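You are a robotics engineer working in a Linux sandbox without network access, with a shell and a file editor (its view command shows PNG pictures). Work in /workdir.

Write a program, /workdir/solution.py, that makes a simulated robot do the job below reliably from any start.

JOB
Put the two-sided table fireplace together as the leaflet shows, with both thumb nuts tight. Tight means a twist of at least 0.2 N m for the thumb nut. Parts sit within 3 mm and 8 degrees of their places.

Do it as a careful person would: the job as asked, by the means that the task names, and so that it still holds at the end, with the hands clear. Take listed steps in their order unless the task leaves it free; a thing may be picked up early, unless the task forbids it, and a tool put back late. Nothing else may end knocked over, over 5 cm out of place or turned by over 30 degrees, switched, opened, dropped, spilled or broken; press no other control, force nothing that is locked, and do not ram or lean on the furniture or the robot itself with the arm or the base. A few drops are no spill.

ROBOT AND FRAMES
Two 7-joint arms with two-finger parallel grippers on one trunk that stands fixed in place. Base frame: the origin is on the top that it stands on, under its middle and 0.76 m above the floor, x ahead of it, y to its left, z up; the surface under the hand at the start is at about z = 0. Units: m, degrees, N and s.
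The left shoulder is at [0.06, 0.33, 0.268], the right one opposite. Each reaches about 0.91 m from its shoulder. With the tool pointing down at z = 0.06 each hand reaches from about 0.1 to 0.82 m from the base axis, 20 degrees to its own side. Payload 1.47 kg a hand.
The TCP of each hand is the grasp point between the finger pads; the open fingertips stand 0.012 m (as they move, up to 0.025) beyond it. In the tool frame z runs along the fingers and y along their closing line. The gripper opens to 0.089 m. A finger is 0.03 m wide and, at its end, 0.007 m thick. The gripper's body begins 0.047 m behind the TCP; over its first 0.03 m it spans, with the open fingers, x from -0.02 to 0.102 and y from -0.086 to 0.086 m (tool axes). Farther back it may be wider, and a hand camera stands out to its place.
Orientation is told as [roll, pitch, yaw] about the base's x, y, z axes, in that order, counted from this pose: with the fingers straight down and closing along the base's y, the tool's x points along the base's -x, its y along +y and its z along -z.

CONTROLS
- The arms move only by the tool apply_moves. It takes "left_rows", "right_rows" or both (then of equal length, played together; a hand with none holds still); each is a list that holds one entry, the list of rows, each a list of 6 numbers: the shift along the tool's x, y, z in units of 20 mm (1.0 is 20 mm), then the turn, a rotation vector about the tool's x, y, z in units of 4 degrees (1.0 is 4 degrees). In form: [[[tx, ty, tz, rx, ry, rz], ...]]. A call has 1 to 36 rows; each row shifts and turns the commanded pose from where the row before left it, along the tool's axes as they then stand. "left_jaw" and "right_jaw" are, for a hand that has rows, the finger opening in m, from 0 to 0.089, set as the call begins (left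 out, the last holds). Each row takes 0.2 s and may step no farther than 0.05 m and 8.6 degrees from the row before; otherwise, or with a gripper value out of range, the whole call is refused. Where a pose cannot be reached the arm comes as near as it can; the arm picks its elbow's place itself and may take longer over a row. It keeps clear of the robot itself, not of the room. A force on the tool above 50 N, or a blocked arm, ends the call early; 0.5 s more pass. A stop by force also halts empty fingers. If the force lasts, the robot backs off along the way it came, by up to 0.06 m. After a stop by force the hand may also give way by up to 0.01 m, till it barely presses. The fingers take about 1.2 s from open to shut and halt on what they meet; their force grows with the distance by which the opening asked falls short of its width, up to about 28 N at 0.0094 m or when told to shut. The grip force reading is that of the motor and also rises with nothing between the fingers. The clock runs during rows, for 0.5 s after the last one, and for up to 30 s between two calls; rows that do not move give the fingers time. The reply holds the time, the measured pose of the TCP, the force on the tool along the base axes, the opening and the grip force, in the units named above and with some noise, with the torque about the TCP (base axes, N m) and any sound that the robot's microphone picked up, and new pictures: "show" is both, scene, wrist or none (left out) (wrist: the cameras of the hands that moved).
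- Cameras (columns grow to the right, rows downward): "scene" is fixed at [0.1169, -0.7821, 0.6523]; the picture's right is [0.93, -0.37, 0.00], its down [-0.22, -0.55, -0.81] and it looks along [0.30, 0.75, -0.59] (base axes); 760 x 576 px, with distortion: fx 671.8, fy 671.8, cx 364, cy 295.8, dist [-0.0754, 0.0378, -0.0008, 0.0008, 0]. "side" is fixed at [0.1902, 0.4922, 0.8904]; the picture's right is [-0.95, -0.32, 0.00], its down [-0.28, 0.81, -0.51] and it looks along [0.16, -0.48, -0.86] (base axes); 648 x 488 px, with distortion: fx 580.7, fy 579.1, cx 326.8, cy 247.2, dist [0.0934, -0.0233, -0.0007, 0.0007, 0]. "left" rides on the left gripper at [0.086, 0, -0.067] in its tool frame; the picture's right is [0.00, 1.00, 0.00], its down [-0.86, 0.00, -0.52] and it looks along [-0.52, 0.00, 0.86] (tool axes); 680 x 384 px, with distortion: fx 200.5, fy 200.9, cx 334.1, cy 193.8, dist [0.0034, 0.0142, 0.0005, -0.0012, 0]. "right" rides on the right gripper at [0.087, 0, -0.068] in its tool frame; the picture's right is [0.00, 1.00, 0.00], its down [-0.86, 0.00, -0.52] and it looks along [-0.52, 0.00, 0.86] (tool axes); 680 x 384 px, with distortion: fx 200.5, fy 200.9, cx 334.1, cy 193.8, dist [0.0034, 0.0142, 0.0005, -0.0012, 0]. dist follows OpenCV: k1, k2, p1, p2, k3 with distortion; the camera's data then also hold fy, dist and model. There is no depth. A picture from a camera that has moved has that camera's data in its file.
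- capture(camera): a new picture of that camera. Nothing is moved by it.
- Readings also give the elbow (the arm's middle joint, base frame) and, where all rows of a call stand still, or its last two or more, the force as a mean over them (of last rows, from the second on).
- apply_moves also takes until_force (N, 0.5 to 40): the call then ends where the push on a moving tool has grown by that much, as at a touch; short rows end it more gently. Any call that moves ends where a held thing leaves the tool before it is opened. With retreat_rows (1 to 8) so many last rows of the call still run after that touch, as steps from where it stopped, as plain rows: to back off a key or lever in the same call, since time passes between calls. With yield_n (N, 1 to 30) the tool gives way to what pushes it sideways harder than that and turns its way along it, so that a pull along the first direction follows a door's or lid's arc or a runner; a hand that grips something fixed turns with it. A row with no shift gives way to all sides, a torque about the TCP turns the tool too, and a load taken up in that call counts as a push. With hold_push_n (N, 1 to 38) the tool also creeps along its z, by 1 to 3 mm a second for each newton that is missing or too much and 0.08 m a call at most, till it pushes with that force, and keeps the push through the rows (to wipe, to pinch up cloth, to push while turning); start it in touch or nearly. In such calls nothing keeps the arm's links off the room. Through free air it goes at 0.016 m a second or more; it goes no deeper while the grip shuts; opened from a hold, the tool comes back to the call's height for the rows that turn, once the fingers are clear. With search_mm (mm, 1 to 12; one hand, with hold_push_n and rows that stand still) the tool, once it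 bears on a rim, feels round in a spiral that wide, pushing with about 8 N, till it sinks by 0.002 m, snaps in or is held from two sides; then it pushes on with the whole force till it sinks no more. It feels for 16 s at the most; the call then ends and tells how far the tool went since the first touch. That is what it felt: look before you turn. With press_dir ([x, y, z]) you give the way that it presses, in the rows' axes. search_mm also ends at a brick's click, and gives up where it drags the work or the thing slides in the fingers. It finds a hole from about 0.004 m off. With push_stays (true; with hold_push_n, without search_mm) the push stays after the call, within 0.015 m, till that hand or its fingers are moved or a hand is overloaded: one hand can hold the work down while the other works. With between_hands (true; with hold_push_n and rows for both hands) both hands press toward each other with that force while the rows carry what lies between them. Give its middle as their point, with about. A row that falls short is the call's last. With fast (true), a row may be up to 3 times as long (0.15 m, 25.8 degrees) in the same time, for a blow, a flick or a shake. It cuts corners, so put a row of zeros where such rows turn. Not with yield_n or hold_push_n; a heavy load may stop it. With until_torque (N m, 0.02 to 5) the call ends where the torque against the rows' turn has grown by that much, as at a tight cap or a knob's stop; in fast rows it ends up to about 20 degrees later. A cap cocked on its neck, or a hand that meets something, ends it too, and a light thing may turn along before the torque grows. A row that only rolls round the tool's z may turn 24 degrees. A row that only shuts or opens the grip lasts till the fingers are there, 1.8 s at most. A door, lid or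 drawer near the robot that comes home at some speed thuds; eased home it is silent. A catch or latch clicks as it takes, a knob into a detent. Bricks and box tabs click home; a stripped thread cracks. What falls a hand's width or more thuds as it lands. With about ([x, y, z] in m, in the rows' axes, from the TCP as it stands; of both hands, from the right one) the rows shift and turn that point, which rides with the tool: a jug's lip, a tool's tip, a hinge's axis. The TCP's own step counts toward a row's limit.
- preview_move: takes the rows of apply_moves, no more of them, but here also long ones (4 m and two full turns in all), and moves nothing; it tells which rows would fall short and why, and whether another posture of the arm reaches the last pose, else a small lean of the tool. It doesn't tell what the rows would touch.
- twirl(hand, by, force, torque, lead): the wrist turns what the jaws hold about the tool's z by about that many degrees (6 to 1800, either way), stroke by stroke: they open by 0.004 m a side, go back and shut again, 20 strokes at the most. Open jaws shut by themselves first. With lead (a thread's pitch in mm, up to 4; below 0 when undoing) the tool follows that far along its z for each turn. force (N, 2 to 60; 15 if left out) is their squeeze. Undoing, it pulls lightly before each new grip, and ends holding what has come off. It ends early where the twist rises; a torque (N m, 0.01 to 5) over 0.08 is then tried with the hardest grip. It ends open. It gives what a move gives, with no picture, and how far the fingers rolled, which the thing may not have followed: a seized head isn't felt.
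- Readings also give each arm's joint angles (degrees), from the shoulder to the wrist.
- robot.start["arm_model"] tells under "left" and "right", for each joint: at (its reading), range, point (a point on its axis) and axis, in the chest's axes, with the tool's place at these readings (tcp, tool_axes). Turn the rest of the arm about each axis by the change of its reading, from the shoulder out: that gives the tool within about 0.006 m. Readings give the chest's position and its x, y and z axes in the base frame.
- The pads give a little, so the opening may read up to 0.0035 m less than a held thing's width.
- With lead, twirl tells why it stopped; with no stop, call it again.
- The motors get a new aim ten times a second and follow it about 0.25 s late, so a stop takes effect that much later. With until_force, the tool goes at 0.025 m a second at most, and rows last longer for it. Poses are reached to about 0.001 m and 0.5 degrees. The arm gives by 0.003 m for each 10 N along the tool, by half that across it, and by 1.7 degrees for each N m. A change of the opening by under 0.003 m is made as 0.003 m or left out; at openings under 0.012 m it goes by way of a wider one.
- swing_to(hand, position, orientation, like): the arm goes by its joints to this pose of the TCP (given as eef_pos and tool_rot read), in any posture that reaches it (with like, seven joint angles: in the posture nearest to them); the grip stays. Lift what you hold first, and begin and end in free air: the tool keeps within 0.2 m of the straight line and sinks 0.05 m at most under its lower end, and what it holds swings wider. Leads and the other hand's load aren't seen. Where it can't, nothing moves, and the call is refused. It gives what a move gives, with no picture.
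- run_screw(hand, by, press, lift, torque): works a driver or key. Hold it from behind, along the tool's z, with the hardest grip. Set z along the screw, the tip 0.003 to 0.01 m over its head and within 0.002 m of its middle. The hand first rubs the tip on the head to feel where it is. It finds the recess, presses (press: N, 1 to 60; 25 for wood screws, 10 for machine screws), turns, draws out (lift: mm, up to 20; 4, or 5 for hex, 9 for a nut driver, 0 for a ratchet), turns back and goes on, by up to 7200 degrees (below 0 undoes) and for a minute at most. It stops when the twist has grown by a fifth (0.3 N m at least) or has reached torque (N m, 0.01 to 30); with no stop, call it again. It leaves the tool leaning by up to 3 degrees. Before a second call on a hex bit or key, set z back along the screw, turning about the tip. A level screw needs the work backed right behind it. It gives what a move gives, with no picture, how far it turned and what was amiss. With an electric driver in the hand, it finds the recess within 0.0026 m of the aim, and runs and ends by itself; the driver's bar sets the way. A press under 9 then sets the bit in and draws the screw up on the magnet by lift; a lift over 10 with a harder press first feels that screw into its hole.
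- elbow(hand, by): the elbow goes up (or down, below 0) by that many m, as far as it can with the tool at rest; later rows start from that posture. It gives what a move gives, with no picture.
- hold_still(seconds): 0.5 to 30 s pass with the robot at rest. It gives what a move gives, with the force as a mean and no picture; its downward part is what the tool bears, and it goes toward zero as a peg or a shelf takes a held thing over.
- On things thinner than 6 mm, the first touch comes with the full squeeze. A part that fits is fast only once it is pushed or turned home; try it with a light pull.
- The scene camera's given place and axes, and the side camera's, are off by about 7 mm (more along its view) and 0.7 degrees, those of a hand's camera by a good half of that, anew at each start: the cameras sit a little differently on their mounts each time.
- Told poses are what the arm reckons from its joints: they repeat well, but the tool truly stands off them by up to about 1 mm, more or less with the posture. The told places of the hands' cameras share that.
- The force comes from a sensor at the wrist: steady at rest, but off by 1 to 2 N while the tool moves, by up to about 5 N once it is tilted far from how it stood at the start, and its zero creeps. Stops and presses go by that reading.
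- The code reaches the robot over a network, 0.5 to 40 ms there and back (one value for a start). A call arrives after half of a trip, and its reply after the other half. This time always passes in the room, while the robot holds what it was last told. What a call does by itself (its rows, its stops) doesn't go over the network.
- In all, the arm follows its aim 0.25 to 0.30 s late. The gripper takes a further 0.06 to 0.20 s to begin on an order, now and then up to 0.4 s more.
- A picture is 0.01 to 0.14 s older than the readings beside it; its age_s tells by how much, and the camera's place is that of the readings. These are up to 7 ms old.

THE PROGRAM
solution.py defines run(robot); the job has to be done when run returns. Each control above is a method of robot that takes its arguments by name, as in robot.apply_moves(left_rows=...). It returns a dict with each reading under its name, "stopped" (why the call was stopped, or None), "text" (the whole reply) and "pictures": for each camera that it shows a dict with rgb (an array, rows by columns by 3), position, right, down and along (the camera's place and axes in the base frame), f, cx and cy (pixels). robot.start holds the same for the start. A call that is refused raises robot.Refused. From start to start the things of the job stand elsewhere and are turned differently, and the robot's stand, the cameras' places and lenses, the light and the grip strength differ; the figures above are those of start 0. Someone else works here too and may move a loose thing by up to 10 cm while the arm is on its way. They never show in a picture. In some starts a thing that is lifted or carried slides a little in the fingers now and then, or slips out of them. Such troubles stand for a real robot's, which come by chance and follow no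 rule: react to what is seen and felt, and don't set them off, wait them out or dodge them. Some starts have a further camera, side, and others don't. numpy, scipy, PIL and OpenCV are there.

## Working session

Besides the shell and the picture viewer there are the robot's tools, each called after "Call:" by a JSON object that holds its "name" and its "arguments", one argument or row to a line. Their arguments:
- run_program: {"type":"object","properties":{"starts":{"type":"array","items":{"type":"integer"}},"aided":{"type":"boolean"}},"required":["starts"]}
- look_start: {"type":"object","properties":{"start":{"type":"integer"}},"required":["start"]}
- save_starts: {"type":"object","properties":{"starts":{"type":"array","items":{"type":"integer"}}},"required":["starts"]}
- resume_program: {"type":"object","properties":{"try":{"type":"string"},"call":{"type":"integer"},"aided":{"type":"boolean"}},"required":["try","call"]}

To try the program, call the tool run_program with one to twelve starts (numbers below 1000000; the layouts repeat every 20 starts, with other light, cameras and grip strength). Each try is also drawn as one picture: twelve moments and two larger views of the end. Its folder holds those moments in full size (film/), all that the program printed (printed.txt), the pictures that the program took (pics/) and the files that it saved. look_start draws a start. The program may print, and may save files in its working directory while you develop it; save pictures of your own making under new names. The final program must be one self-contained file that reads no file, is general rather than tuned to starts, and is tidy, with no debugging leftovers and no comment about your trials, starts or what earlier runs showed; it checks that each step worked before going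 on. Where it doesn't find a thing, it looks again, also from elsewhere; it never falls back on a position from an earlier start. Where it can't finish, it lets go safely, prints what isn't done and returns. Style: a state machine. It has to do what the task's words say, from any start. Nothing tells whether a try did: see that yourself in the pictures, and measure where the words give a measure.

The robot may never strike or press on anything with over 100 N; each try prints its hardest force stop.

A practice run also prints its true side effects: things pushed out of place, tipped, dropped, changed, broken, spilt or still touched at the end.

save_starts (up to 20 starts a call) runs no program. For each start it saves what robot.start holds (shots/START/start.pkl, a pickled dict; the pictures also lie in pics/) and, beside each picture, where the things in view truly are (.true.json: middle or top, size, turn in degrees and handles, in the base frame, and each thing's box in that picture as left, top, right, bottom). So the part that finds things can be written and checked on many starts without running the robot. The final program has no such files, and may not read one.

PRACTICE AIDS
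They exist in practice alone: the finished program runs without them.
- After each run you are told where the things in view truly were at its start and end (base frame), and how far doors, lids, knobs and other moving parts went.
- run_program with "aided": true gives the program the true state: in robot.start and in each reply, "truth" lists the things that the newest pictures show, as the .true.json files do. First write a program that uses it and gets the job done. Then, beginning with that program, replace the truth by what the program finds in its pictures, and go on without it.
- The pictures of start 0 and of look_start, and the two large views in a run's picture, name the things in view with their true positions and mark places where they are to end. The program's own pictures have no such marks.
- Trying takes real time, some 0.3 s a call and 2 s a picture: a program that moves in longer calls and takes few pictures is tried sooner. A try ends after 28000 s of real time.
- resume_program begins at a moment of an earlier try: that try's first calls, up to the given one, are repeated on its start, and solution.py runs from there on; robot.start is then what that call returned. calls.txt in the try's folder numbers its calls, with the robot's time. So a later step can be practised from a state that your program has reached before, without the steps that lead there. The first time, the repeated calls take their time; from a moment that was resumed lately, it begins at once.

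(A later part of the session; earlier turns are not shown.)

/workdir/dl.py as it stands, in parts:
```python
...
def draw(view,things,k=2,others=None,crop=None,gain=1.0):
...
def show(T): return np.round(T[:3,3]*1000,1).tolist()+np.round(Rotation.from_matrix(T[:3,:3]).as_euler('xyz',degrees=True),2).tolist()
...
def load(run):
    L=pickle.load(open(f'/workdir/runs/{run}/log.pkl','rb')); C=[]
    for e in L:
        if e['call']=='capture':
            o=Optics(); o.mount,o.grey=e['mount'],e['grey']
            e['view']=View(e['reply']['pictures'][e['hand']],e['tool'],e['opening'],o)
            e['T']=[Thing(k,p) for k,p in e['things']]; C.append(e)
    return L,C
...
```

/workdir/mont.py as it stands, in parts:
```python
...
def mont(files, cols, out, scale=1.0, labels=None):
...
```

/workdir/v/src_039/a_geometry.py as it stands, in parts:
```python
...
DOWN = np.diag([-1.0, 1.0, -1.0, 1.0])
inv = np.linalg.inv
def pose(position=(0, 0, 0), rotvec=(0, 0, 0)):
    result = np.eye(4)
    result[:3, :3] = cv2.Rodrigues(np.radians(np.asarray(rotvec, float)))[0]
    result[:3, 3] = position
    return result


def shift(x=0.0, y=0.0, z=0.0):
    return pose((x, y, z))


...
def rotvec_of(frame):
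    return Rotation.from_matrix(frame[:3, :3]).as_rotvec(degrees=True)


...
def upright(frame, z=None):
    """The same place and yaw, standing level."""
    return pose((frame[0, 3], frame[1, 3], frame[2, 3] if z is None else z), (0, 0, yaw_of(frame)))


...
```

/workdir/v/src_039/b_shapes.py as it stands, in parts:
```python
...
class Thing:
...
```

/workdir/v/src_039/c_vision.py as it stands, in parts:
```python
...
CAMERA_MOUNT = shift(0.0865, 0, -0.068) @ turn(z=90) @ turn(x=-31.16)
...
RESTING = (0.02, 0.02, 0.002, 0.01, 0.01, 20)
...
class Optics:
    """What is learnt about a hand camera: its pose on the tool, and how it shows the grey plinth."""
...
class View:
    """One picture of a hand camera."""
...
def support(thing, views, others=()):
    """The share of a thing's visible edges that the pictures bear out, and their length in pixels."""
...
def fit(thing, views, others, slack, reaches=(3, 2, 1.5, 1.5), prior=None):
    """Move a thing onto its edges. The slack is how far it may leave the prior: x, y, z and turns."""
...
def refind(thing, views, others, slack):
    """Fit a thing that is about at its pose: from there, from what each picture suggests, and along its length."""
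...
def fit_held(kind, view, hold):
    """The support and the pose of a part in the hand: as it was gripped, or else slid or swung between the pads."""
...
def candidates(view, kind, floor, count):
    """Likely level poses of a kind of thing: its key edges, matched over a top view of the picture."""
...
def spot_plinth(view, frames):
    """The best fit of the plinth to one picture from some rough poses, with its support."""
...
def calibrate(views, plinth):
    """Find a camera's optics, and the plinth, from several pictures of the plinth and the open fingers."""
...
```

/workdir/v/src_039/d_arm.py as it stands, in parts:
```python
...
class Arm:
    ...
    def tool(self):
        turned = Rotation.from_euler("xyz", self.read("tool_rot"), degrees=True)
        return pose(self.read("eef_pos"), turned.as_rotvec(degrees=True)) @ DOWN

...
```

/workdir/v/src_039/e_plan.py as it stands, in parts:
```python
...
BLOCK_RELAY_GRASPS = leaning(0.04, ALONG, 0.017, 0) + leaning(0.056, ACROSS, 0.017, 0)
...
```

```bash
cd /workdir && cat src/d_arm.py; cat runs/039_start33/printed.txt; cat runs/039_start34/printed.txt; ls runs/039_start33/pics | grep png | tr '\n' ' '; cat dl.py mont.py
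```

```text
# ---------------------------------------------------------------------------------------------
# Moving
# ---------------------------------------------------------------------------------------------

FULL_OPEN = 0.089
UPPER_ARM, FOREARM, WRIST_OFFSET, WRIST_DROP = 0.2977, 0.3512, 0.076, 0.2468


class Trouble(Exception):
    """A step did not work as planned."""


def hand_down(x, y, z, yaw):
    return pose((x, y, z), (0, 0, yaw)) @ DOWN


class Arm:
    """One arm with its gripper and camera. The aim is the pose that it was last told to take."""

    def __init__(self, robot, name):
        self.robot, self.name = robot, name
        self.side = 1 if name == "left" else -1
        self.reading = robot.start
        self.aim = self.tool
        self.optics = Optics()
        model = robot.start["arm_model"][name]
        chest = np.eye(4)
        chest[:3, :3], chest[:3, 3] = np.transpose(robot.start["chest axes"]), robot.start["chest position"]
        self.rest, self.limits = np.array(model["at"]), np.array(model["range"])
        self.points = apply(chest, model["point"])
        self.axes = unit(np.array(model["axis"]) @ chest[:3, :3].T)
        self.home = np.eye(4)
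        self.home[:3, :3], self.home[:3, 3] = np.transpose(model["tool_axes"]), model["tcp"]
        self.home = chest @ self.home

    def read(self, key):
        return np.array(self.reading[f"{self.name}_{key}"])

    @property
    def tool(self):
        turned = Rotation.from_euler("xyz", self.read("tool_rot"), degrees=True)
        return pose(self.read("eef_pos"), turned.as_rotvec(degrees=True)) @ DOWN

    @property
    def opening(self):
        return float(self.read("grip_width"))

    @property
    def load(self):
        return np.array([self.read("ft_force"), self.read("moment")])

    def forward(self, joints):
        """The tool's pose, and a point on each joint's axis with that axis."""
        frame, points, axes = np.eye(4), [], []
        for point, axis, angle in zip(self.points, self.axes, joints - self.rest):
            points.append(apply(frame, point))
            axes.append(frame[:3, :3] @ axis)
            frame = frame @ pose(point, axis * angle) @ pose(-point)
        return frame @ self.home, np.array(points), np.array(axes)

    def posture(self, tool):
        """The joints that reach a pose with the elbow straight up and room to spare, or None."""
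        wrist = tool[:3, 3] - WRIST_DROP * tool[:3, 2] - self.points[0]
        out, up = np.hypot(*wrist[:2]) - WRIST_OFFSET, wrist[2]
        stretch = np.hypot(out, up)
        if out < 0.1 or not 0.13 < stretch < UPPER_ARM + FOREARM - 0.015:
            return None
        slope = np.degrees(np.arctan2(out, up))
        upper = slope - angle_between(UPPER_ARM, stretch, FOREARM)
        fore = slope + angle_between(FOREARM, stretch, UPPER_ARM)
        bearing = np.degrees(np.arctan2(wrist[1], wrist[0]))
        roll = (self.side * (yaw_of(tool @ DOWN) - bearing)) % 360 - 180
        joints = np.array([-self.side * bearing, upper - 10.2, 0, fore - upper + 23, 0, 167.2 - fore, roll])
        for _ in range(12):
            reached, points, axes = self.forward(joints)
            miss = np.concatenate([tool[:3, 3] - reached[:3, 3], np.radians(rotvec_of(tool @ inv(reached)))])
            if np.abs(miss).max() < 5e-4:
                joints[6] = wrap(joints[6])
                spare = np.minimum(joints - self.limits[:, 0], self.limits[:, 1] - joints)
                return joints if (spare > (5, 5, 5, 2.5, 5, 5, 6)).all() and joints[5] > 8 else None
            change = np.hstack([np.cross(axes, reached[:3, 3] - points), axes]).T * (np.arange(7) != 2)
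            joints = joints + np.clip(np.degrees(np.linalg.lstsq(change, miss, rcond=None)[0]), -20, 20)
        return None

    def reaches(self, tool, height):
        """Whether the hand can take a pose, clear of the other arm at rest, and come down to it from a height."""
        tip, wrist, camera = apply(tool, [(0, 0, 0), (0, 0, -WRIST_DROP), (0.1, 0, -0.08)])[:, :2]
        shoulder = self.points[0, :2] * (1, -1)
        elbow = shoulder + (-0.06, 0.05 * self.side)
        gaps = np.linalg.norm([tip - shoulder, wrist - shoulder, camera - shoulder, wrist - elbow], axis=1)
        if (gaps < (0.2, 0.2, 0.15, 0.215)).any():
            return False
        return self.posture(tool) is not None and self.posture(at_height(tool, height)) is not None

    def call(self, control, **arguments):
        try:
            self.reading = getattr(self.robot, control)(**arguments)
        except self.robot.Refused as refusal:
            raise Trouble(f"the {self.name} arm refused a move: {refusal}") from refusal
        return self.reading.get("stopped")

    def arrived(self, stopped):
        if not stopped and distance(self.tool, self.aim) > 0.004:
            self.call("hold_still", seconds=0.5)
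        if stopped or distance(self.tool, self.aim) > 0.004:
            self.aim = self.tool
            raise Trouble(f"the {self.name} hand did not get where it was sent ({stopped})")

    def reckon(self):
        """Count the next move from where the tool is, rather than from where it was sent."""
        self.aim = pose((self.tool - self.aim)[:3, 3]) @ self.aim

    def swing(self, tool):
        """Go through free air by the joints, ending with the elbow up."""
        joints = self.posture(tool)
        if joints is None:
            raise Trouble(f"a pose is out of the {self.name} arm's reach")
        angles = Rotation.from_matrix((tool @ DOWN)[:3, :3]).as_euler("xyz", degrees=True)
        stopped = self.call("swing_to", hand=self.name, position=tool[:3, 3].tolist(), orientation=angles.tolist(),
                            like=joints.tolist())
        self.aim = tool
        self.arrived(stopped)

    def send(self, goals, step=0.04, jaw=None, still=0, **options):
        """Play straight rows through the goals in one call; returns why it stopped early, or None."""
        rows, start = [], self.aim
        for goal in goals:
            way, spin = goal[:3, 3] - start[:3, 3], rotvec_of(inv(start) @ goal)
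            count = int(max(1, np.ceil(np.linalg.norm(way) / step), np.ceil(np.linalg.norm(spin) / 8)))
            for i in range(count):
                axes = (start @ pose(rotvec=spin * i / count))[:3, :3]
                rows.append([*(way @ axes / count / 0.02), *(spin / count / 4)])
            start = goal
        options[f"{self.name}_rows"] = [np.round(rows + [[0] * 6] * still, 6).tolist()]
        if jaw is not None:
            options[f"{self.name}_jaw"] = float(np.clip(jaw, 0, FULL_OPEN))
        stopped = self.call("apply_moves", **options)
        self.aim = start
        return stopped

    def move(self, *goals, **options):
        self.arrived(self.send(goals, **options))

    def feel(self, goal, force, step=0.004):
        """Move in a straight line until something resists; tells whether it did."""
        turning = np.linalg.norm(rotvec_of(inv(self.aim) @ goal)) > 1
        stopped = self.send([goal], max(step, distance(self.aim, goal) / 35), until_force=force)
        if stopped and "as much as was asked" in stopped:
            self.aim = self.tool if turning else goal
            self.reckon()
            return True
        self.arrived(stopped)
        return False

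    def ease(self, goal):
        """Move near other things, slowly enough to stop at an unforeseen touch."""
        if self.feel(goal, 4):
            raise Trouble(f"the {self.name} hand met something on its way")

    def press(self, goal, force, **options):
        """Keep up a push along the tool while moving."""
        self.send([goal], hold_push_n=force, **options)
        self.aim = self.tool

    def give_way(self, tare):
        """Shift and turn with the sideways load that has grown since the tare."""
        force, moment = (self.load - tare) * (1, 1, 0)
        spin = np.clip(3 * moment, -1, 1) @ self.aim[:3, :3]
        self.move(pose(np.clip(0.00025 * force, -0.001, 0.001)) @ self.aim @ pose(rotvec=spin))

    def grip(self, opening):
        self.move(self.aim, jaw=opening)

    def rise(self, z):
        if self.aim[2, 3] < z - 0.002:
            self.move(at_height(self.aim, z))

    def withdraw(self, z):
        """Feel the way up to a height, slanting to the arm's own side if it falls short; tells whether it is caught."""
        try:
            return self.aim[2, 3] < z - 0.002 and self.feel(at_height(self.aim, z), 12)
        except Trouble:
            if self.reading.get("stopped"):
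                raise
            homeward = unit((0.35, 0.2 * self.side, z) - self.aim[:3, 3])
            return self.feel(at_height(pose(0.05 * homeward) @ self.aim, z), 12)

    def travel(self, tool, height):
        """Go up to a safe height, across, and down to a pose."""
        self.rise(height)
        above = at_height(tool, max(height, tool[2, 3]))
        self.swing(above)
        if above[2, 3] > tool[2, 3]:
            self.ease(tool)

    def look(self):
        """A picture taken at rest."""
        self.call("hold_still", seconds=0.5)
        return View(self.robot.capture(camera=self.name)["pictures"][self.name], self.tool, self.opening, self.optics)


align: the burner sits badly in the hand
align: the burner sits badly in the hand
align: the burner sits badly in the hand
align: the sandstone block is not seen in the hand
align: the sandstone block is not seen in the hand
align: the sandstone block is not seen in the hand
align: the sandstone block is not seen in the hand
align: the sandstone block is not seen in the hand
align: the sandstone block is not seen in the hand
align: the sandstone block is not seen in the hand
align: the sandstone block is not seen in the hand
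align: the sandstone block is not seen in the hand
align: the sandstone block is not seen in the hand
align: the sandstone block is not seen in the hand
Not done: place the sandstone block, place the glass pane, place the glass pane, place the hood, place the thumb nut, place the thumb nut
carry: the right hand did not get where it was sent (stopped in row 4 (right hand): the held thing left the tool; the commanded pose is now the measured one)
choose: no way to take the glass pane is clear
choose: no way to take the glass pane is clear
choose: no way to take the glass pane is clear
choose: no way to take the glass pane is clear
choose: no way to take the glass pane is clear
choose: no way to take the glass pane is clear
choose: no way to take the glass pane is clear
choose: no way to take the glass pane is clear
choose: no way to take the glass pane is clear
Not done: place the glass pane, place the glass pane, place the hood, place the thumb nut, place the thumb nut
000_left.png 000_right.png 000_scene.png 000_side.png 002_left.png 004_right.png 009_left.png 013_left.png 016_left.png 023_right.png 027_right.png 030_right.png 034_right.png 037_right.png 042_left.png 046_left.png 050_left.png 055_left.png 064_left.png 069_left.png 072_left.png 077_left.png 082_left.png 099_left.png 102_left.png 107_right.png 110_right.png 114_right.png 117_right.png 122_left.png 125_left.png 129_left.png 134_right.png 138_right.png 142_right.png 151_right.png 155_right.png 173_right.png 178_left.png 183_left.png 191_left.png 196_left.png 206_left.png 211_right.png 216_right.png 224_right.png 229_right.png 239_right.png 244_left.png 249_left.png 257_left.png 261_left.png 273_left.png 276_left.png 280_left.png 290_left.png 294_left.png 305_left.png 309_left.png 313_left.png 321_left.png 325_left.png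 337_left.png 342_right.png 346_right.png 355_right.png 359_right.png 377_right.png 382_left.png 386_left.png 394_left.png 398_left.png 410_left.png 413_left.png 417_left.png 425_left.png 428_left.png 431_left.png 435_left.png 438_left.png 441_left.png 444_left.png 447_left.png 450_left.png 453_left.png 456_left.png """dev: load src + overlay helpers"""
import glob,pickle,time,json,sys
for _f in sorted(glob.glob('/workdir/src/[a-w]_*.py')): exec(compile(open(_f).read(),_f,'exec'))
from mont import mont
np.set_printoptions(precision=2,suppress=True,linewidth=200)
def tool_of(r,h):
    T=np.eye(4);T[:3,:3]=Rotation.from_euler('xyz',r[h+'_tool_rot'],degrees=True).as_matrix();T=T@DOWN;T[:3,3]=r[h+'_eef_pos'];return T
def view_of(r,h,mount): return View(r['pictures'][h],tool_of(r,h),r[h+'_grip_width'],mount)
def draw(view,things,k=2,others=None,crop=None,gain=1.0):
    im=cv2.resize(np.clip(view.rgb[:,:,::-1]*gain,0,255).astype('u1'),None,fx=k,fy=k,interpolation=cv2.INTER_CUBIC);px=[]
    for t in things:
        m=view.match(t,things if others is None else others,1.5);ok=m.found*np.exp(-(view.misses(t,m)/1.2)**2)
        for u,o in zip(view.project(apply(t.pose,m.point)),ok):
            px.append(u);cv2.circle(im,tuple(int(x) for x in np.round(((u+.5)*k-.5)*8)),8,(0,255,0) if o>.4 else (0,0,255),-1,cv2.LINE_AA,3)
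    if crop and px:
        c=np.clip(((np.min(px,0)+np.max(px,0))/2*k).astype(int),crop//2,np.array(im.shape[1::-1])-crop//2);im=im[c[1]-crop//2:c[1]+crop//2,c[0]-crop//2:c[0]+crop//2]
    return im
def show(T): return np.round(T[:3,3]*1000,1).tolist()+np.round(Rotation.from_matrix(T[:3,:3]).as_euler('xyz',degrees=True),2).tolist()
NAMES={'fireplace plinth':'plinth','fireplace hood':'hood'}
def true_things(T):
    out=[]
    for t in T:
        k=NAMES.get(t['name'],t['name'])
        if k in SHAPES: out.append(Thing(k,pose((*t['centre'][:2],t['foot_top_z'][0]),(0,0,t['yaw']+90*('block' in k)))))
    return out
def load(run):
    L=pickle.load(open(f'/workdir/runs/{run}/log.pkl','rb')); C=[]
    for e in L:
        if e['call']=='capture':
            o=Optics(); o.mount,o.grey=e['mount'],e['grey']
            e['view']=View(e['reply']['pictures'][e['hand']],e['tool'],e['opening'],o)
            e['T']=[Thing(k,p) for k,p in e['things']]; C.append(e)
    return L,C
def zoom(view,things,others,box,k=4,gain=1.3):
    im=draw(view,things,k,others,None,gain); return im[box[1]*k:box[3]*k,box[0]*k:box[2]*k]
import cv2, numpy as np, sys
def mont(files, cols, out, scale=1.0, labels=None):
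    ims=[cv2.imread(f) if isinstance(f,str) else f for f in files]
    h=max(i.shape[0] for i in ims); w=max(i.shape[1] for i in ims)
    rows=(len(ims)+cols-1)//cols
    M=np.zeros((rows*h,cols*w,3),np.uint8)
    for k,i in enumerate(ims):
        i=i.copy()
        if labels: cv2.putText(i,str(labels[k]),(5,22),0,0.8,(0,255,255),2)
        M[k//cols*h:k//cols*h+i.shape[0],k%cols*w:k%cols*w+i.shape[1]]=i
    if scale!=1: M=cv2.resize(M,None,fx=scale,fy=scale,interpolation=cv2.INTER_AREA if scale<1 else cv2.INTER_CUBIC)
    cv2.imwrite(out,M)
```

```bash
cd /workdir && python -c "
from mont import mont
p='runs/039_start33/pics/'
n=[413,417,425,428,431,456]
mont([p+f'{i}_left.png' for i in n],2,'v/m.png',1.2,n)
n=[64,69,72,77,82,99]
mont([p+f'{i:03d}_left.png' for i in n],2,'v/m2.png',1.2,n)
"; cat runs/039_start33/pics/425_left.json; sed -n '405,460p' runs/039_start33/calls.txt | cut -c1-220
```

```text
{"position": [0.1226, -0.0353, 0.2636], "right": [-0.0003, 1.0, -0.0001], "down": [0.6963, 0.0003, 0.7178], "along": [0.7178, 0.0, -0.6963], "f": 200.5, "cx": 334.1, "cy": 193.8, "fy": 200.9, "dist": [0.0034, 0.0142, 0.0005, -0.0012, 0], "model": "radial", "age_s": 0.019}405 846.9 s swing_to
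406 848.0 s hold_still
407 848.0 s capture
408 849.1 s swing_to
409 850.1 s hold_still
410 850.2 s capture
411 851.3 s swing_to
412 852.3 s hold_still
413 852.3 s capture
414 853.4 s swing_to
415 854.5 s hold_still
416 854.5 s capture
417 855.6 s swing_to
418 856.6 s hold_still
419 856.6 s capture
420 857.7 s swing_to
421 858.5 s apply_moves
422 865.5 s apply_moves
423 866.9 s apply_moves
424 874.4 s apply_moves
425 875.2 s apply_moves
426 878.5 s swing_to
```

View /workdir/v/m.png

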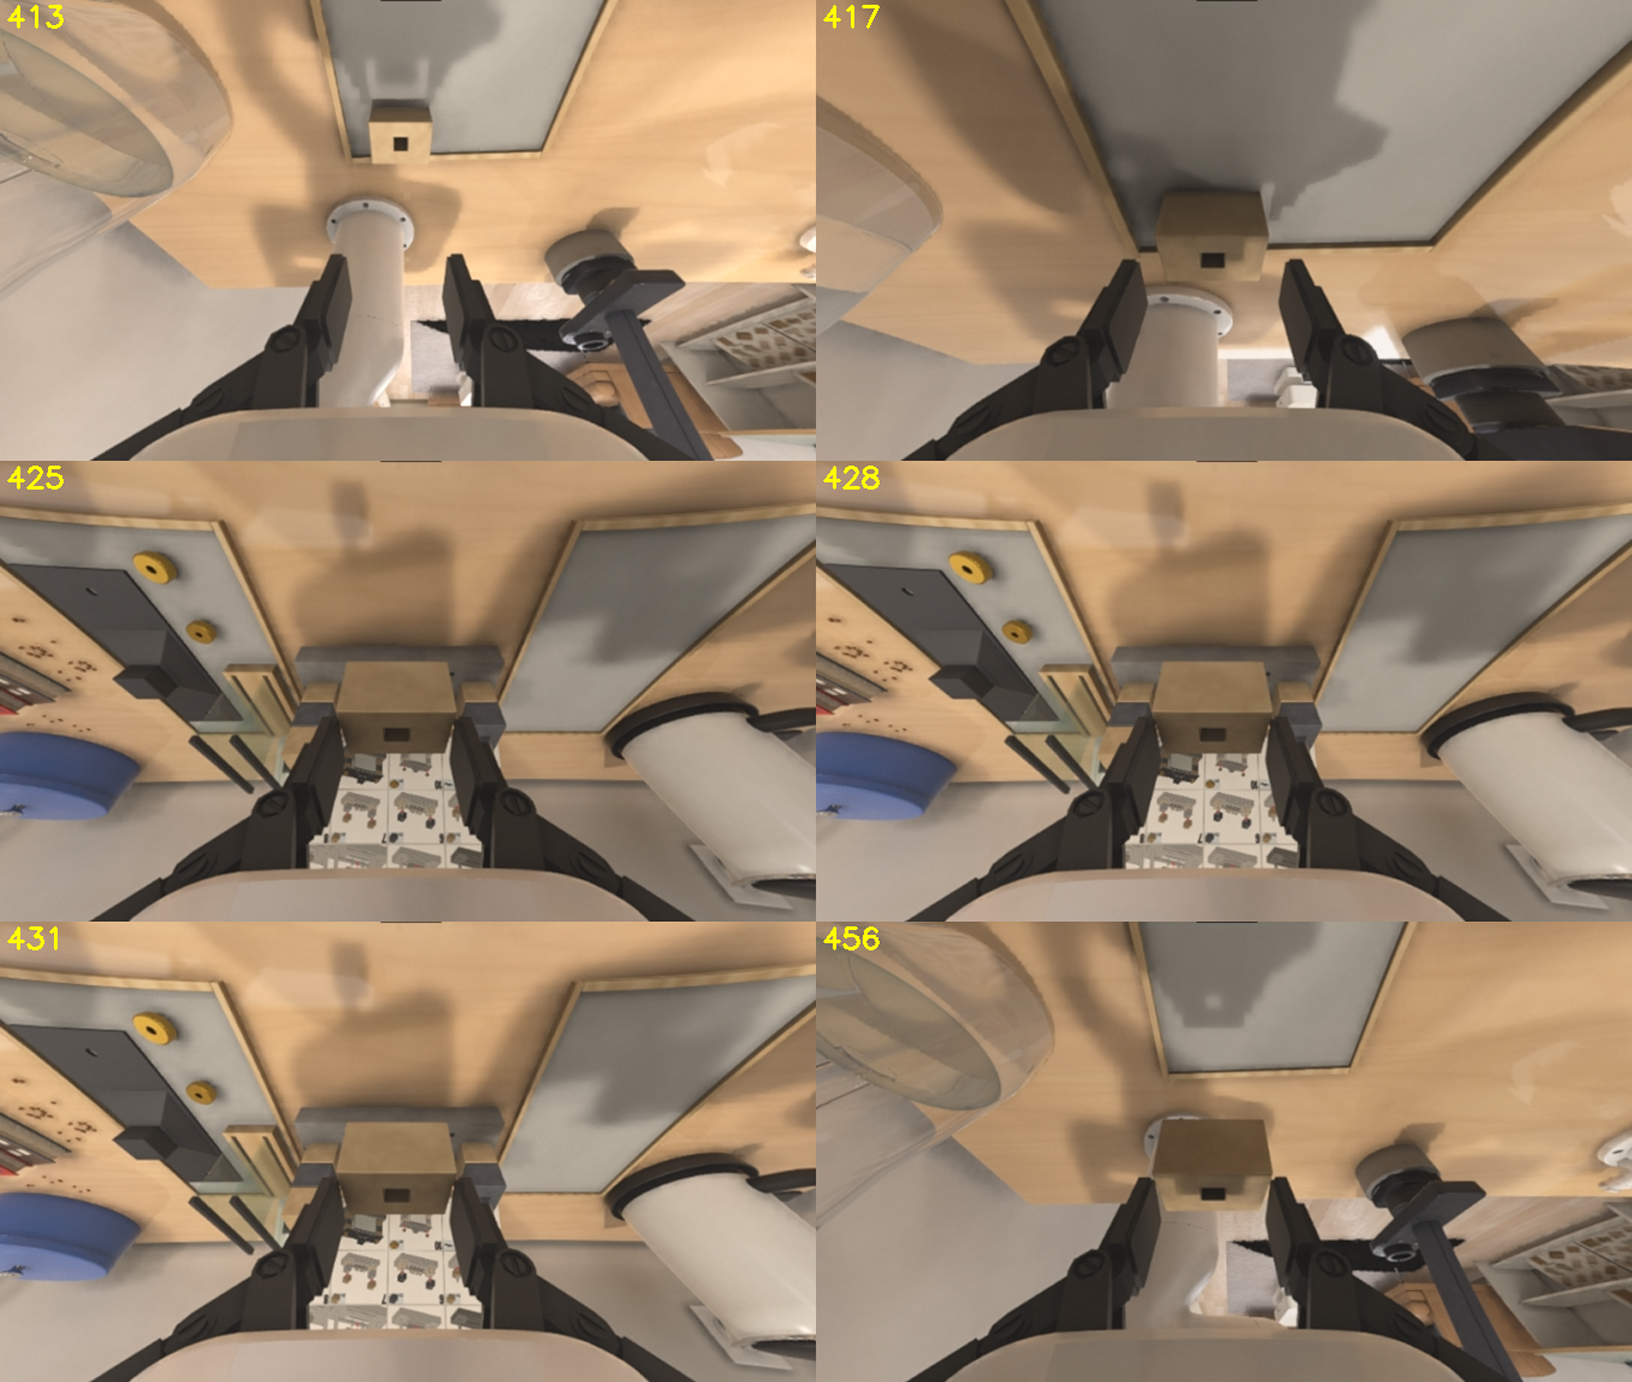

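```bash
cd /workdir && cat >> dl.py <<'E'
def pic_view(run,name,optics,opening=0.089,told=None):
    """a View from a saved picture; the tool pose is derived from the told camera pose"""
    p=f'/workdir/runs/{run}/pics/{name}'
    j=json.load(open(p+'.json')); j['rgb']=cv2.imread(p+'.png')[:,:,::-1]
    C=np.eye(4); C[:3,:3]=Rotation.from_matrix(np.array([j['right'],j['down'],j['along']]).T).as_matrix(); C[:3,3]=j['position']
    return View(j,C@inv(CAMERA_MOUNT if told is None else told),opening,optics)
E
cat > t60.py <<'E'
from dl import *
run='039_start33'
o=Optics()
vs=[pic_view(run,f'{i:03d}_left',o) for i in (9,13,16)]
for v in vs: print(show(v.tool))
pl=spot_plinth(vs[0],candidates(vs[0],'plinth',0,3))[1]; pl.pose=upright(pl.pose,0)
print(calibrate(vs,pl),show(pl.pose),show(inv(CAMERA_MOUNT)@o.mount))
pickle.dump((o.mount,o.grey,pl.pose),open('v/cal33.pkl','wb'))
for i in (413,417,425,456): print(i,show(pic_view(run,f'{i}_left',o).tool@DOWN))
E
python t60.py
```

```text
[392.2, -71.3, 209.4, -179.92, -0.11, -170.14]
[369.1, -51.0, 299.7, -179.92, -0.13, -89.83]
[354.3, 33.7, 209.7, -179.97, 0.23, -0.21]
True [369.8, -35.7, 0.0, 0.0, 0.0, 89.65] [3.0, 4.4, -2.6, -0.4, -0.22, 0.37]
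413 [215.6, 282.0, 204.4, -0.03, -15.02, 178.13]
417 [215.8, 280.0, 71.4, -0.03, -15.01, 178.11]
425 [223.5, -35.3, 219.8, -0.01, -14.71, 0.02]
456 [217.0, 280.5, 219.5, 0.14, -14.95, 178.04]
```

```bash
cd /workdir && cat > t61.py <<'E'
from dl import *
run='039_start33'
o=Optics(); o.mount,o.grey,P=pickle.load(open('v/cal33.pkl','rb'))
vs=[pic_view(run,'413_left',o,.089),pic_view(run,'417_left',o,.072)]
b=Thing('sandstone block',pose((.21,.281,.005),(0,0,88)))
print(refind(b,vs,(),RESTING),show(b.pose))
ims=[draw(v,[b],3,crop=600) for v in vs]
g=[g for g in BLOCK_RELAY_GRASPS if g.width==.056 and np.linalg.norm(rotvec_of(inv(b.pose@g.take)@vs[1].tool))<3]
print(len(g)); g=g[0]; print(show(b.pose@g.take),show(g.hold))
for i in (425,456):
    v=pic_view(run,f'{i}_left',o,.055)
    n=Thing(b.kind,v.tool@inv(g.hold)); ims.append(draw(v,[n],3,crop=600))
    m,f=fit_held(b.kind,v,g.hold); print(i,support(n,[v]),m,show(inv(n.pose)@f))
    ims.append(draw(v,[Thing(b.kind,f)],3,crop=600))
mont(ims,3,'v/m.png',.9)
E
python t61.py
```

```text
0.7728100994762305 [210.4, 280.4, 4.5, 0.0, -0.0, 88.12]
1
[216.0, 280.2, 43.7, -180.0, 15.0, -1.88] [-0.0, -5.5, 39.2, -180.0, 15.0, -90.0]
425 (np.float64(0.13498643136218708), np.float64(520.6245799572196)) 0.25004686285921357 [-0.0, -0.1, 2.8, -0.46, 0.03, -0.12]
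456 (np.float64(0.09325204724930361), np.float64(520.6245799572386)) 0.22558019200198937 [-0.1, -0.2, 1.2, -0.56, 0.03, -0.12]
```

View /workdir/v/m.png

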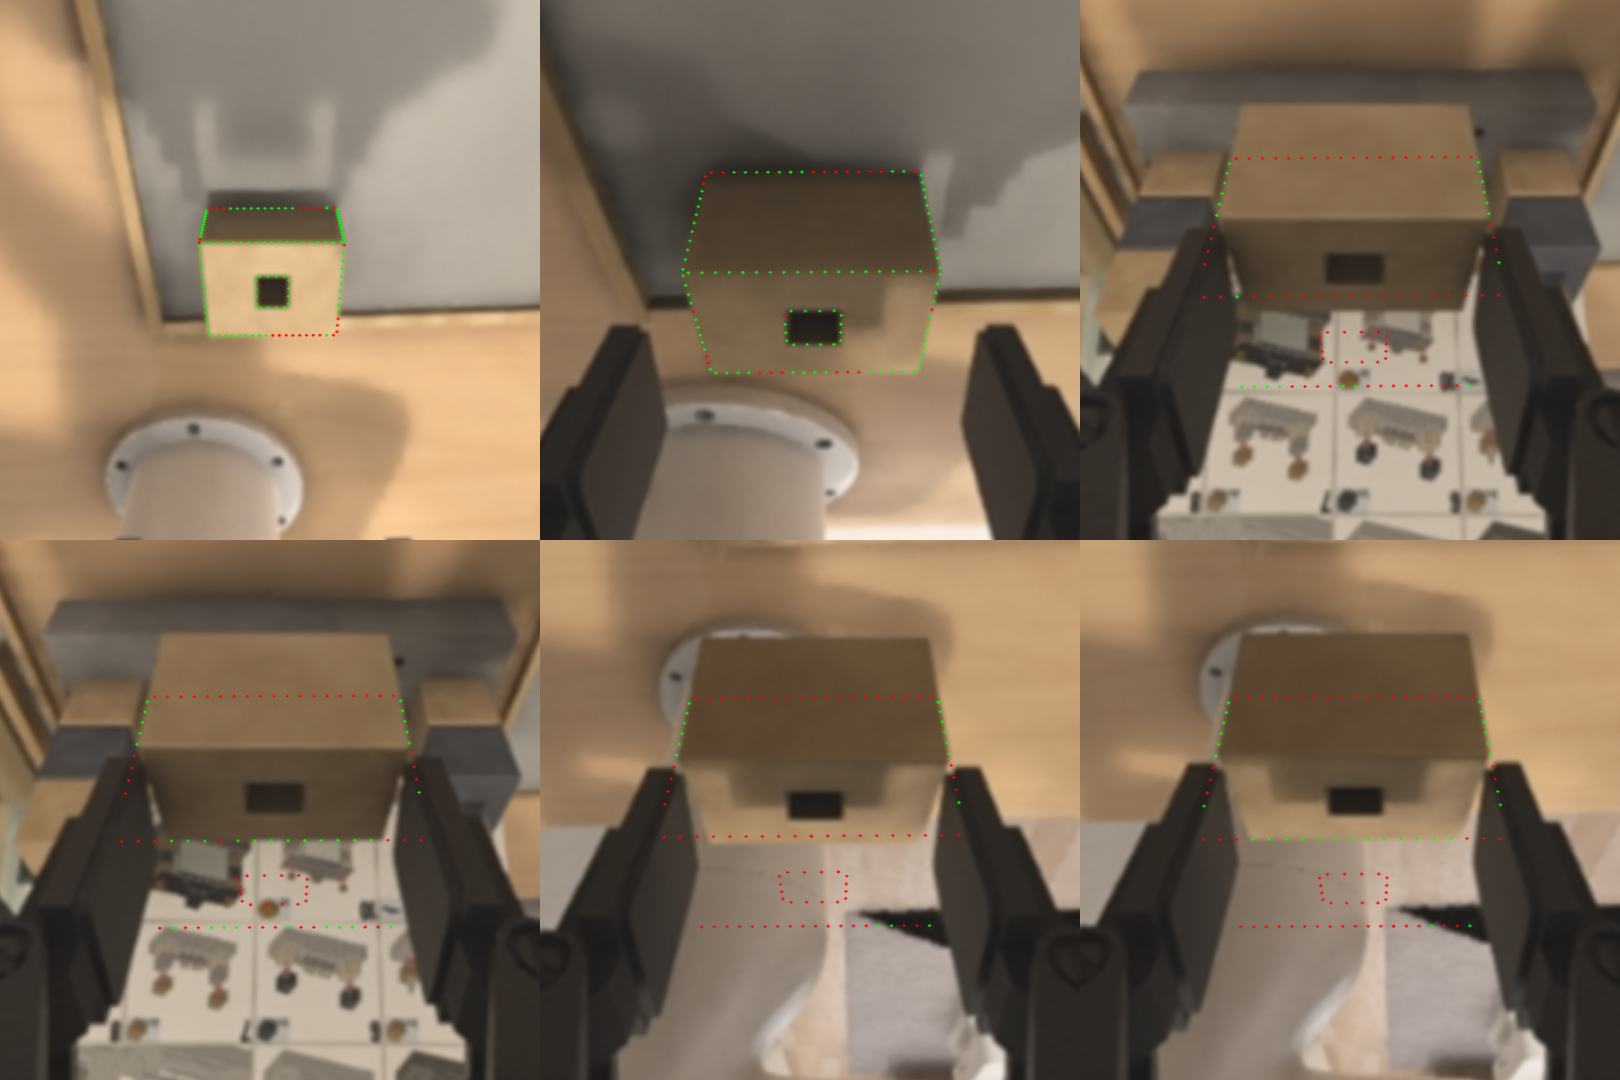

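```bash
cd /workdir && cat > t62.py <<'E'
from dl import *
run='039_start33'
o=Optics(); o.mount,o.grey,P=pickle.load(open('v/cal33.pkl','rb'))
b=Thing('sandstone block',pose((.2104,.2804,.005),(0,0,88.1)))
v0=pic_view(run,'417_left',o,.072)
g=[g for g in BLOCK_RELAY_GRASPS if g.width==.056 and np.linalg.norm(rotvec_of(inv(b.pose@g.take)@v0.tool))<3][0]
ims=[]
for i in (425,456):
    v=pic_view(run,f'{i}_left',o,.055); res=[]
    N=v.tool@inv(g.hold)
    for dz in np.arange(0,.025,.003):
      for dx in np.arange(-.009,.01,.003):
        s=Thing(b.kind,N@shift(0,dx,-dz)); fit(s,[v],(),(.001,.003,.003,2,.5,.5),(4,3,2,1.5)); res.append((support(s,[v])[0],s.pose))
    m,f=max(res,key=lambda r:r[0]); print(i,m,show(inv(N)@f)); ims.append(draw(v,[Thing(b.kind,f)],3,crop=600))
mont(ims,3,'v/m.png',.9)
E
python t62.py; grep -n "" runs/039_start33/calls.txt | sed -n '330,375p' | cut -c1-80 | tr '\n' ';'
```

```text
425 0.8355715687742611 [-0.1, -0.7, -19.1, -2.25, 0.23, -0.33]
456 0.7721468394222155 [-0.1, -2.6, -20.1, -4.87, 0.05, -0.13]
330:330 737.6 s apply_moves;331:331 738.5 s apply_moves;332:332 739.8 s apply_moves;333:333 740.9 s apply_moves;334:334 741.9 s apply_moves;335:335 745.0 s apply_moves;336:336 749.8 s apply_moves;337:337 751.4 s apply_moves;338:338 752.6 s apply_moves;339:339 754.7 s apply_moves;340:340 755.8 s apply_moves;341:341 756.9 s hold_still;342:342 756.9 s capture;343:343 757.9 s apply_moves;344:344 762.3 s swing_to;345:345 763.9 s swing_to;346:346 764.9 s hold_still;347:347 765.0 s capture;348:348 766.3 s apply_moves;349:349 773.5 s apply_moves;350:350 774.5 s hold_still;351:351 774.5 s capture;352:352 775.5 s apply_moves;353:353 778.0 s apply_moves;354:354 779.4 s apply_moves;355:355 781.0 s apply_moves;356:356 782.3 s apply_moves;357:357 785.8 s swing_to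;358:358 786.9 s hold_still;359:359 786.9 s capture;360:360 788.1 s apply_moves;361:361 789.5 s apply_moves;362:362 790.5 s hold_still;363:363 790.6 s capture;364:364 791.4 s apply_moves;365:365 793.0 s apply_moves;366:366 793.9 s apply_moves;367:367 798.3 s apply_moves;368:368 800.6 s apply_moves;369:369 802.5 s apply_moves;370:370 803.6 s apply_moves;371:371 805.8 s apply_moves;372:372 806.5 s apply_moves;373:373 807.6 s hold_still;374:374 807.6 s capture;375:375 810.3 s swing_to;
```

View /workdir/v/m2.png

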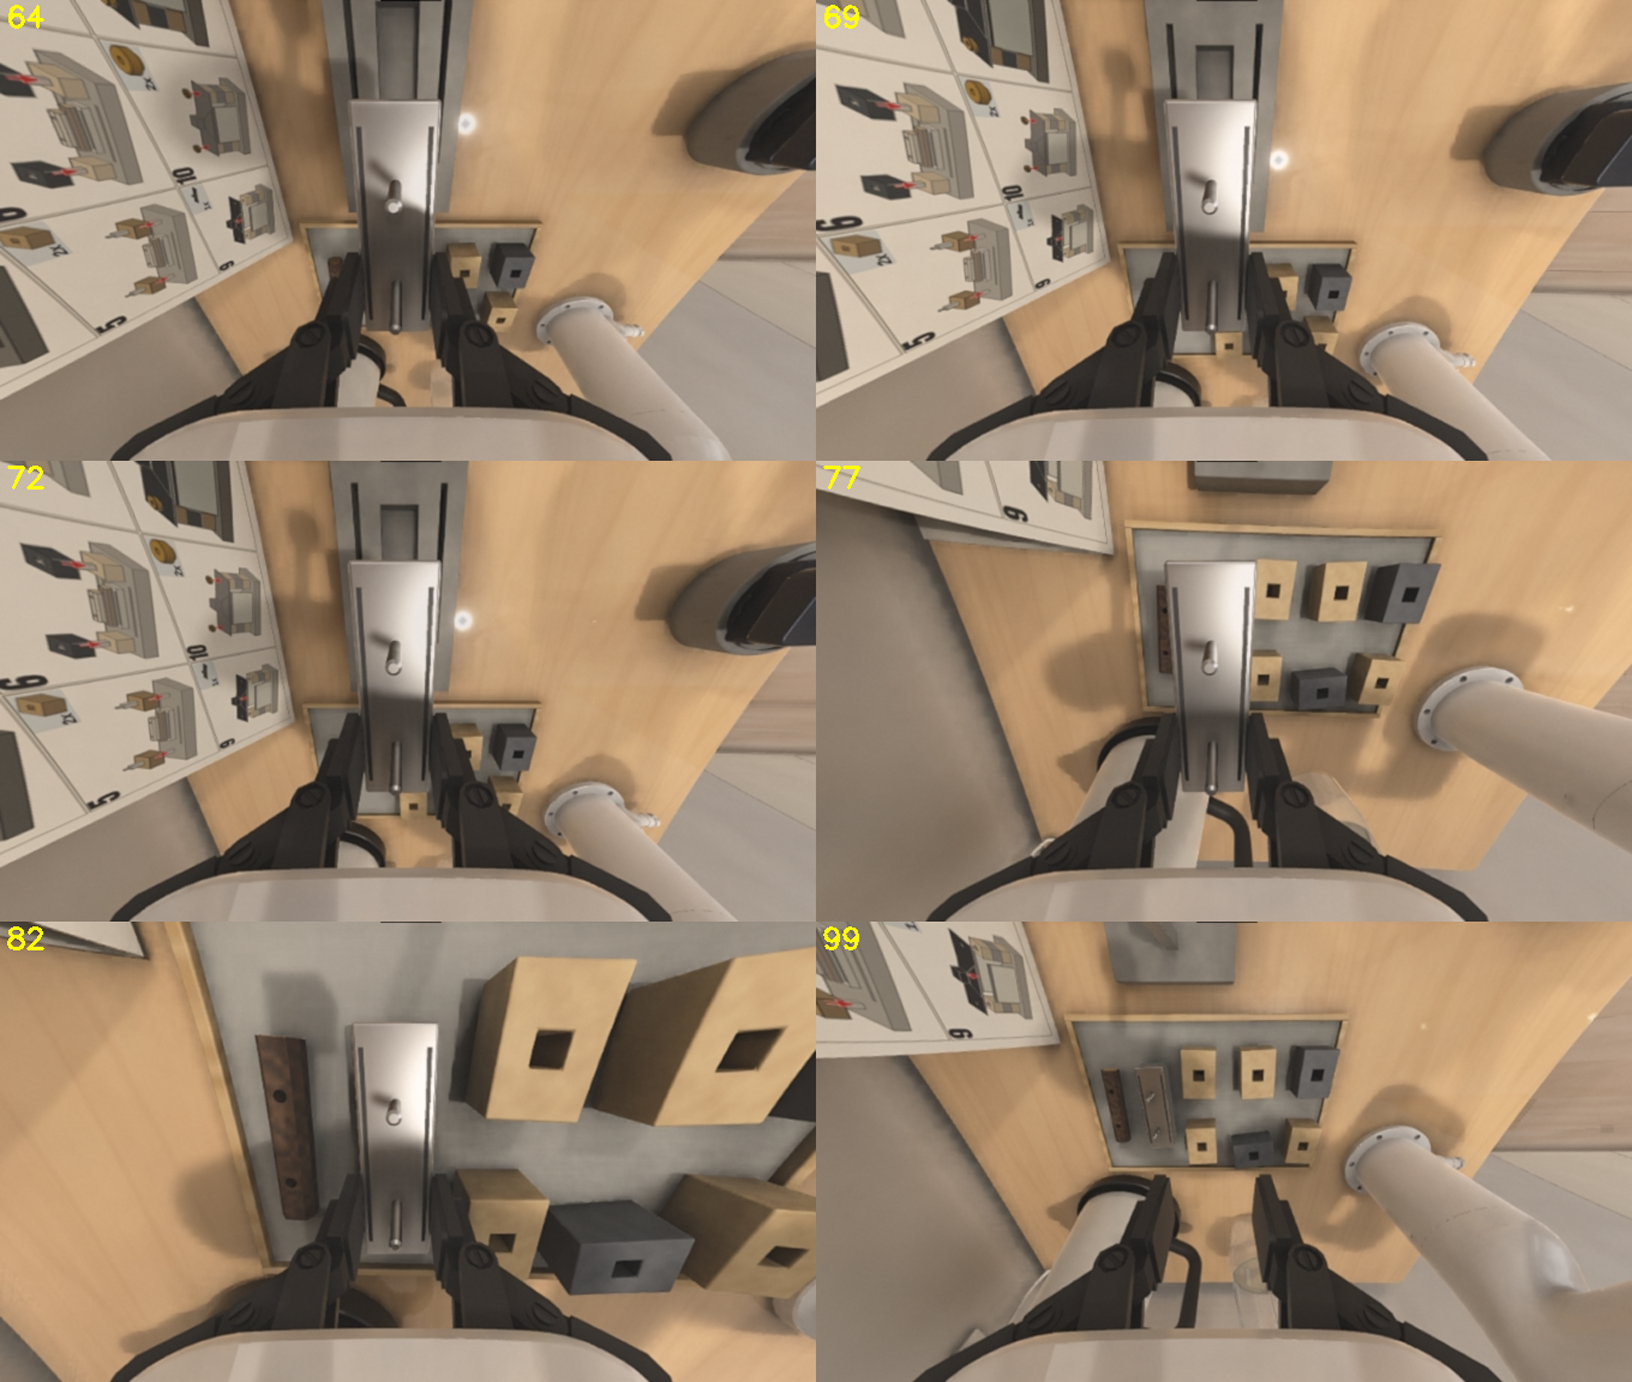

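```bash
cd /workdir; ls runs/039_start34/pics | grep png | tr '\n' ' ' | cut -c1000-; ls runs/039_start34/film; python -c "
from mont import mont
p='runs/039_start34/pics/'
n=[329,334,342,346]
mont([p+f'{i}_right.png' for i in n],2,'v/m.png',1.3,n)
"
```

```text
427_right.png 430_right.png 434_left.png 437_left.png 441_left.png 444_left.png 448_right.png 451_right.png 454_right.png 457_right.png 462_left.png 465_left.png 468_left.png 471_left.png 475_right.png 478_right.png 481_right.png 484_right.png 489_left.png 492_left.png 495_left.png 498_left.png 502_right.png 505_right.png 508_right.png 512_right.png 516_left.png 519_left.png 
00_0s.png
01_32s.png
02_87s.png
03_144s.png
04_185s.png
05_232s.png
06_305s.png
07_384s.png
08_479s.png
09_592s.png
10_746s.png
11_902s.png
```

View /workdir/v/m.png

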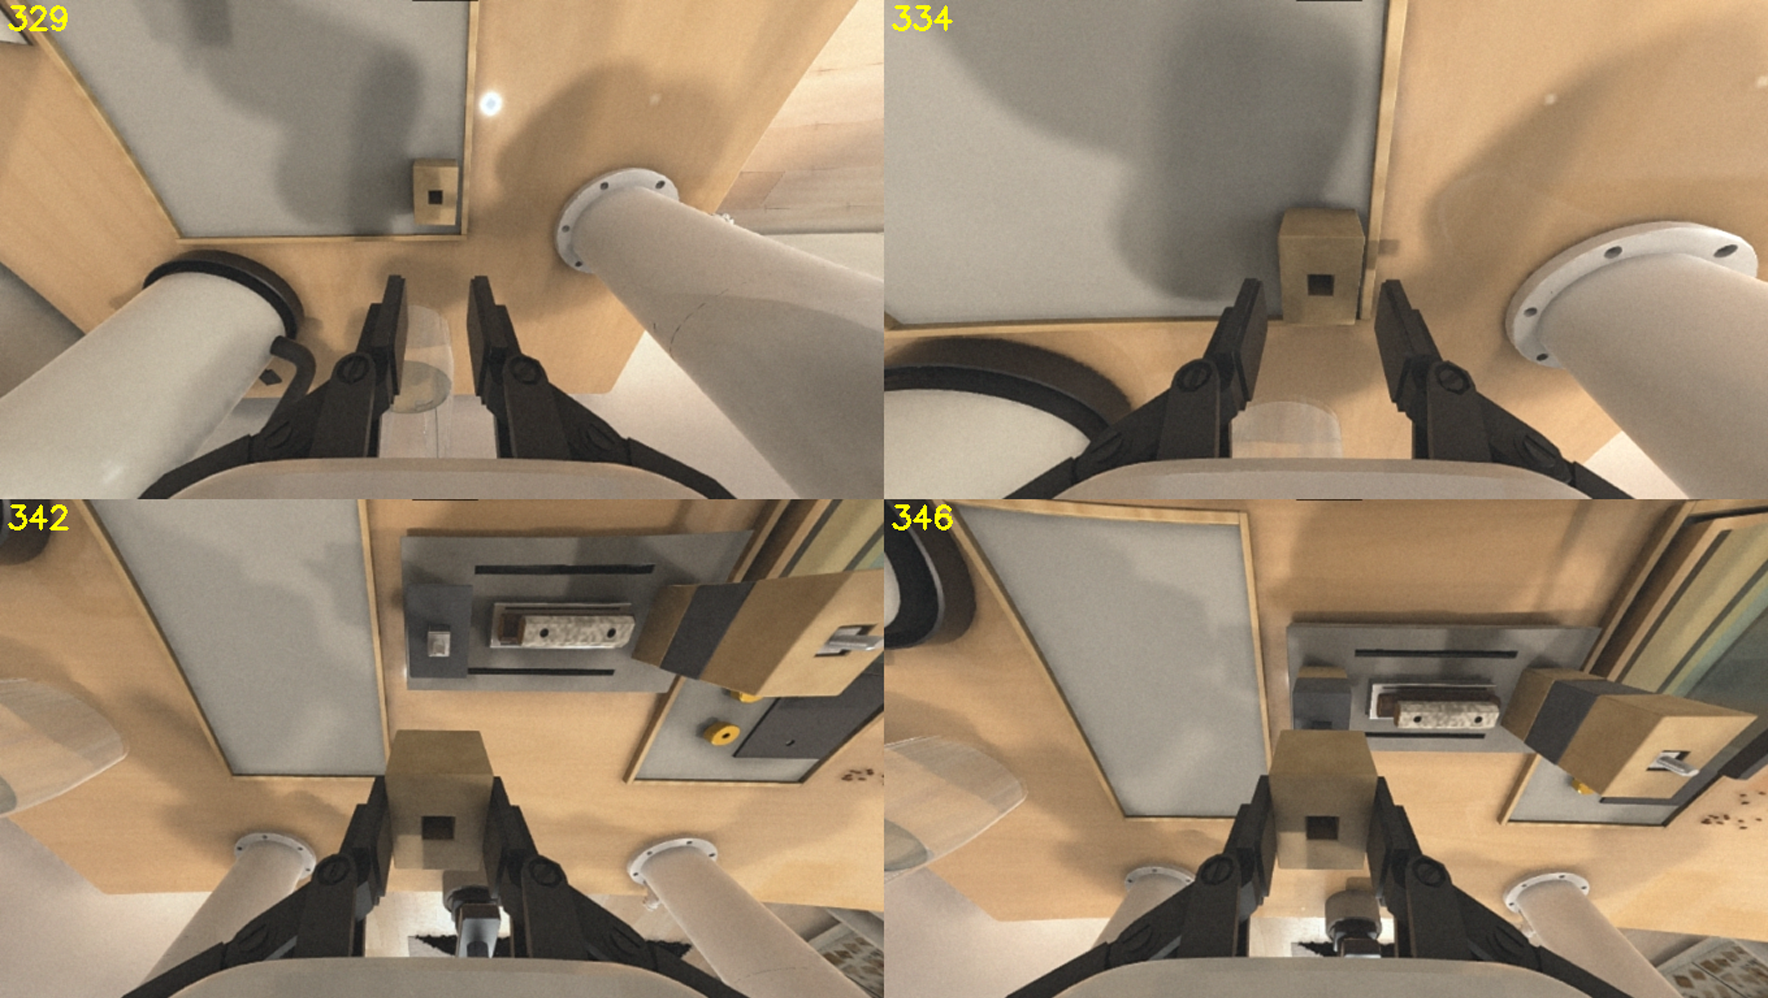

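```bash
cd /workdir && ls runs/039_start34/pics | grep png | awk -F_ '$1>346 && $1<432' | tr '\n' ' '; python -c "
from mont import mont
import glob,os
p='runs/039_start34/pics/'
f=[x for x in sorted(glob.glob(p+'*_right.png')) if 358<int(os.path.basename(x)[:3])<415][:9]
mont(f,3,'v/m.png',.9,[os.path.basename(x)[:3] for x in f])
"
```

```text
358_right.png 361_right.png 365_right.png 374_right.png 377_right.png 382_left.png 385_left.png 388_left.png 392_left.png 401_left.png 405_left.png 413_left.png 416_left.png 421_right.png 424_right.png 427_right.png 430_right.png 
```

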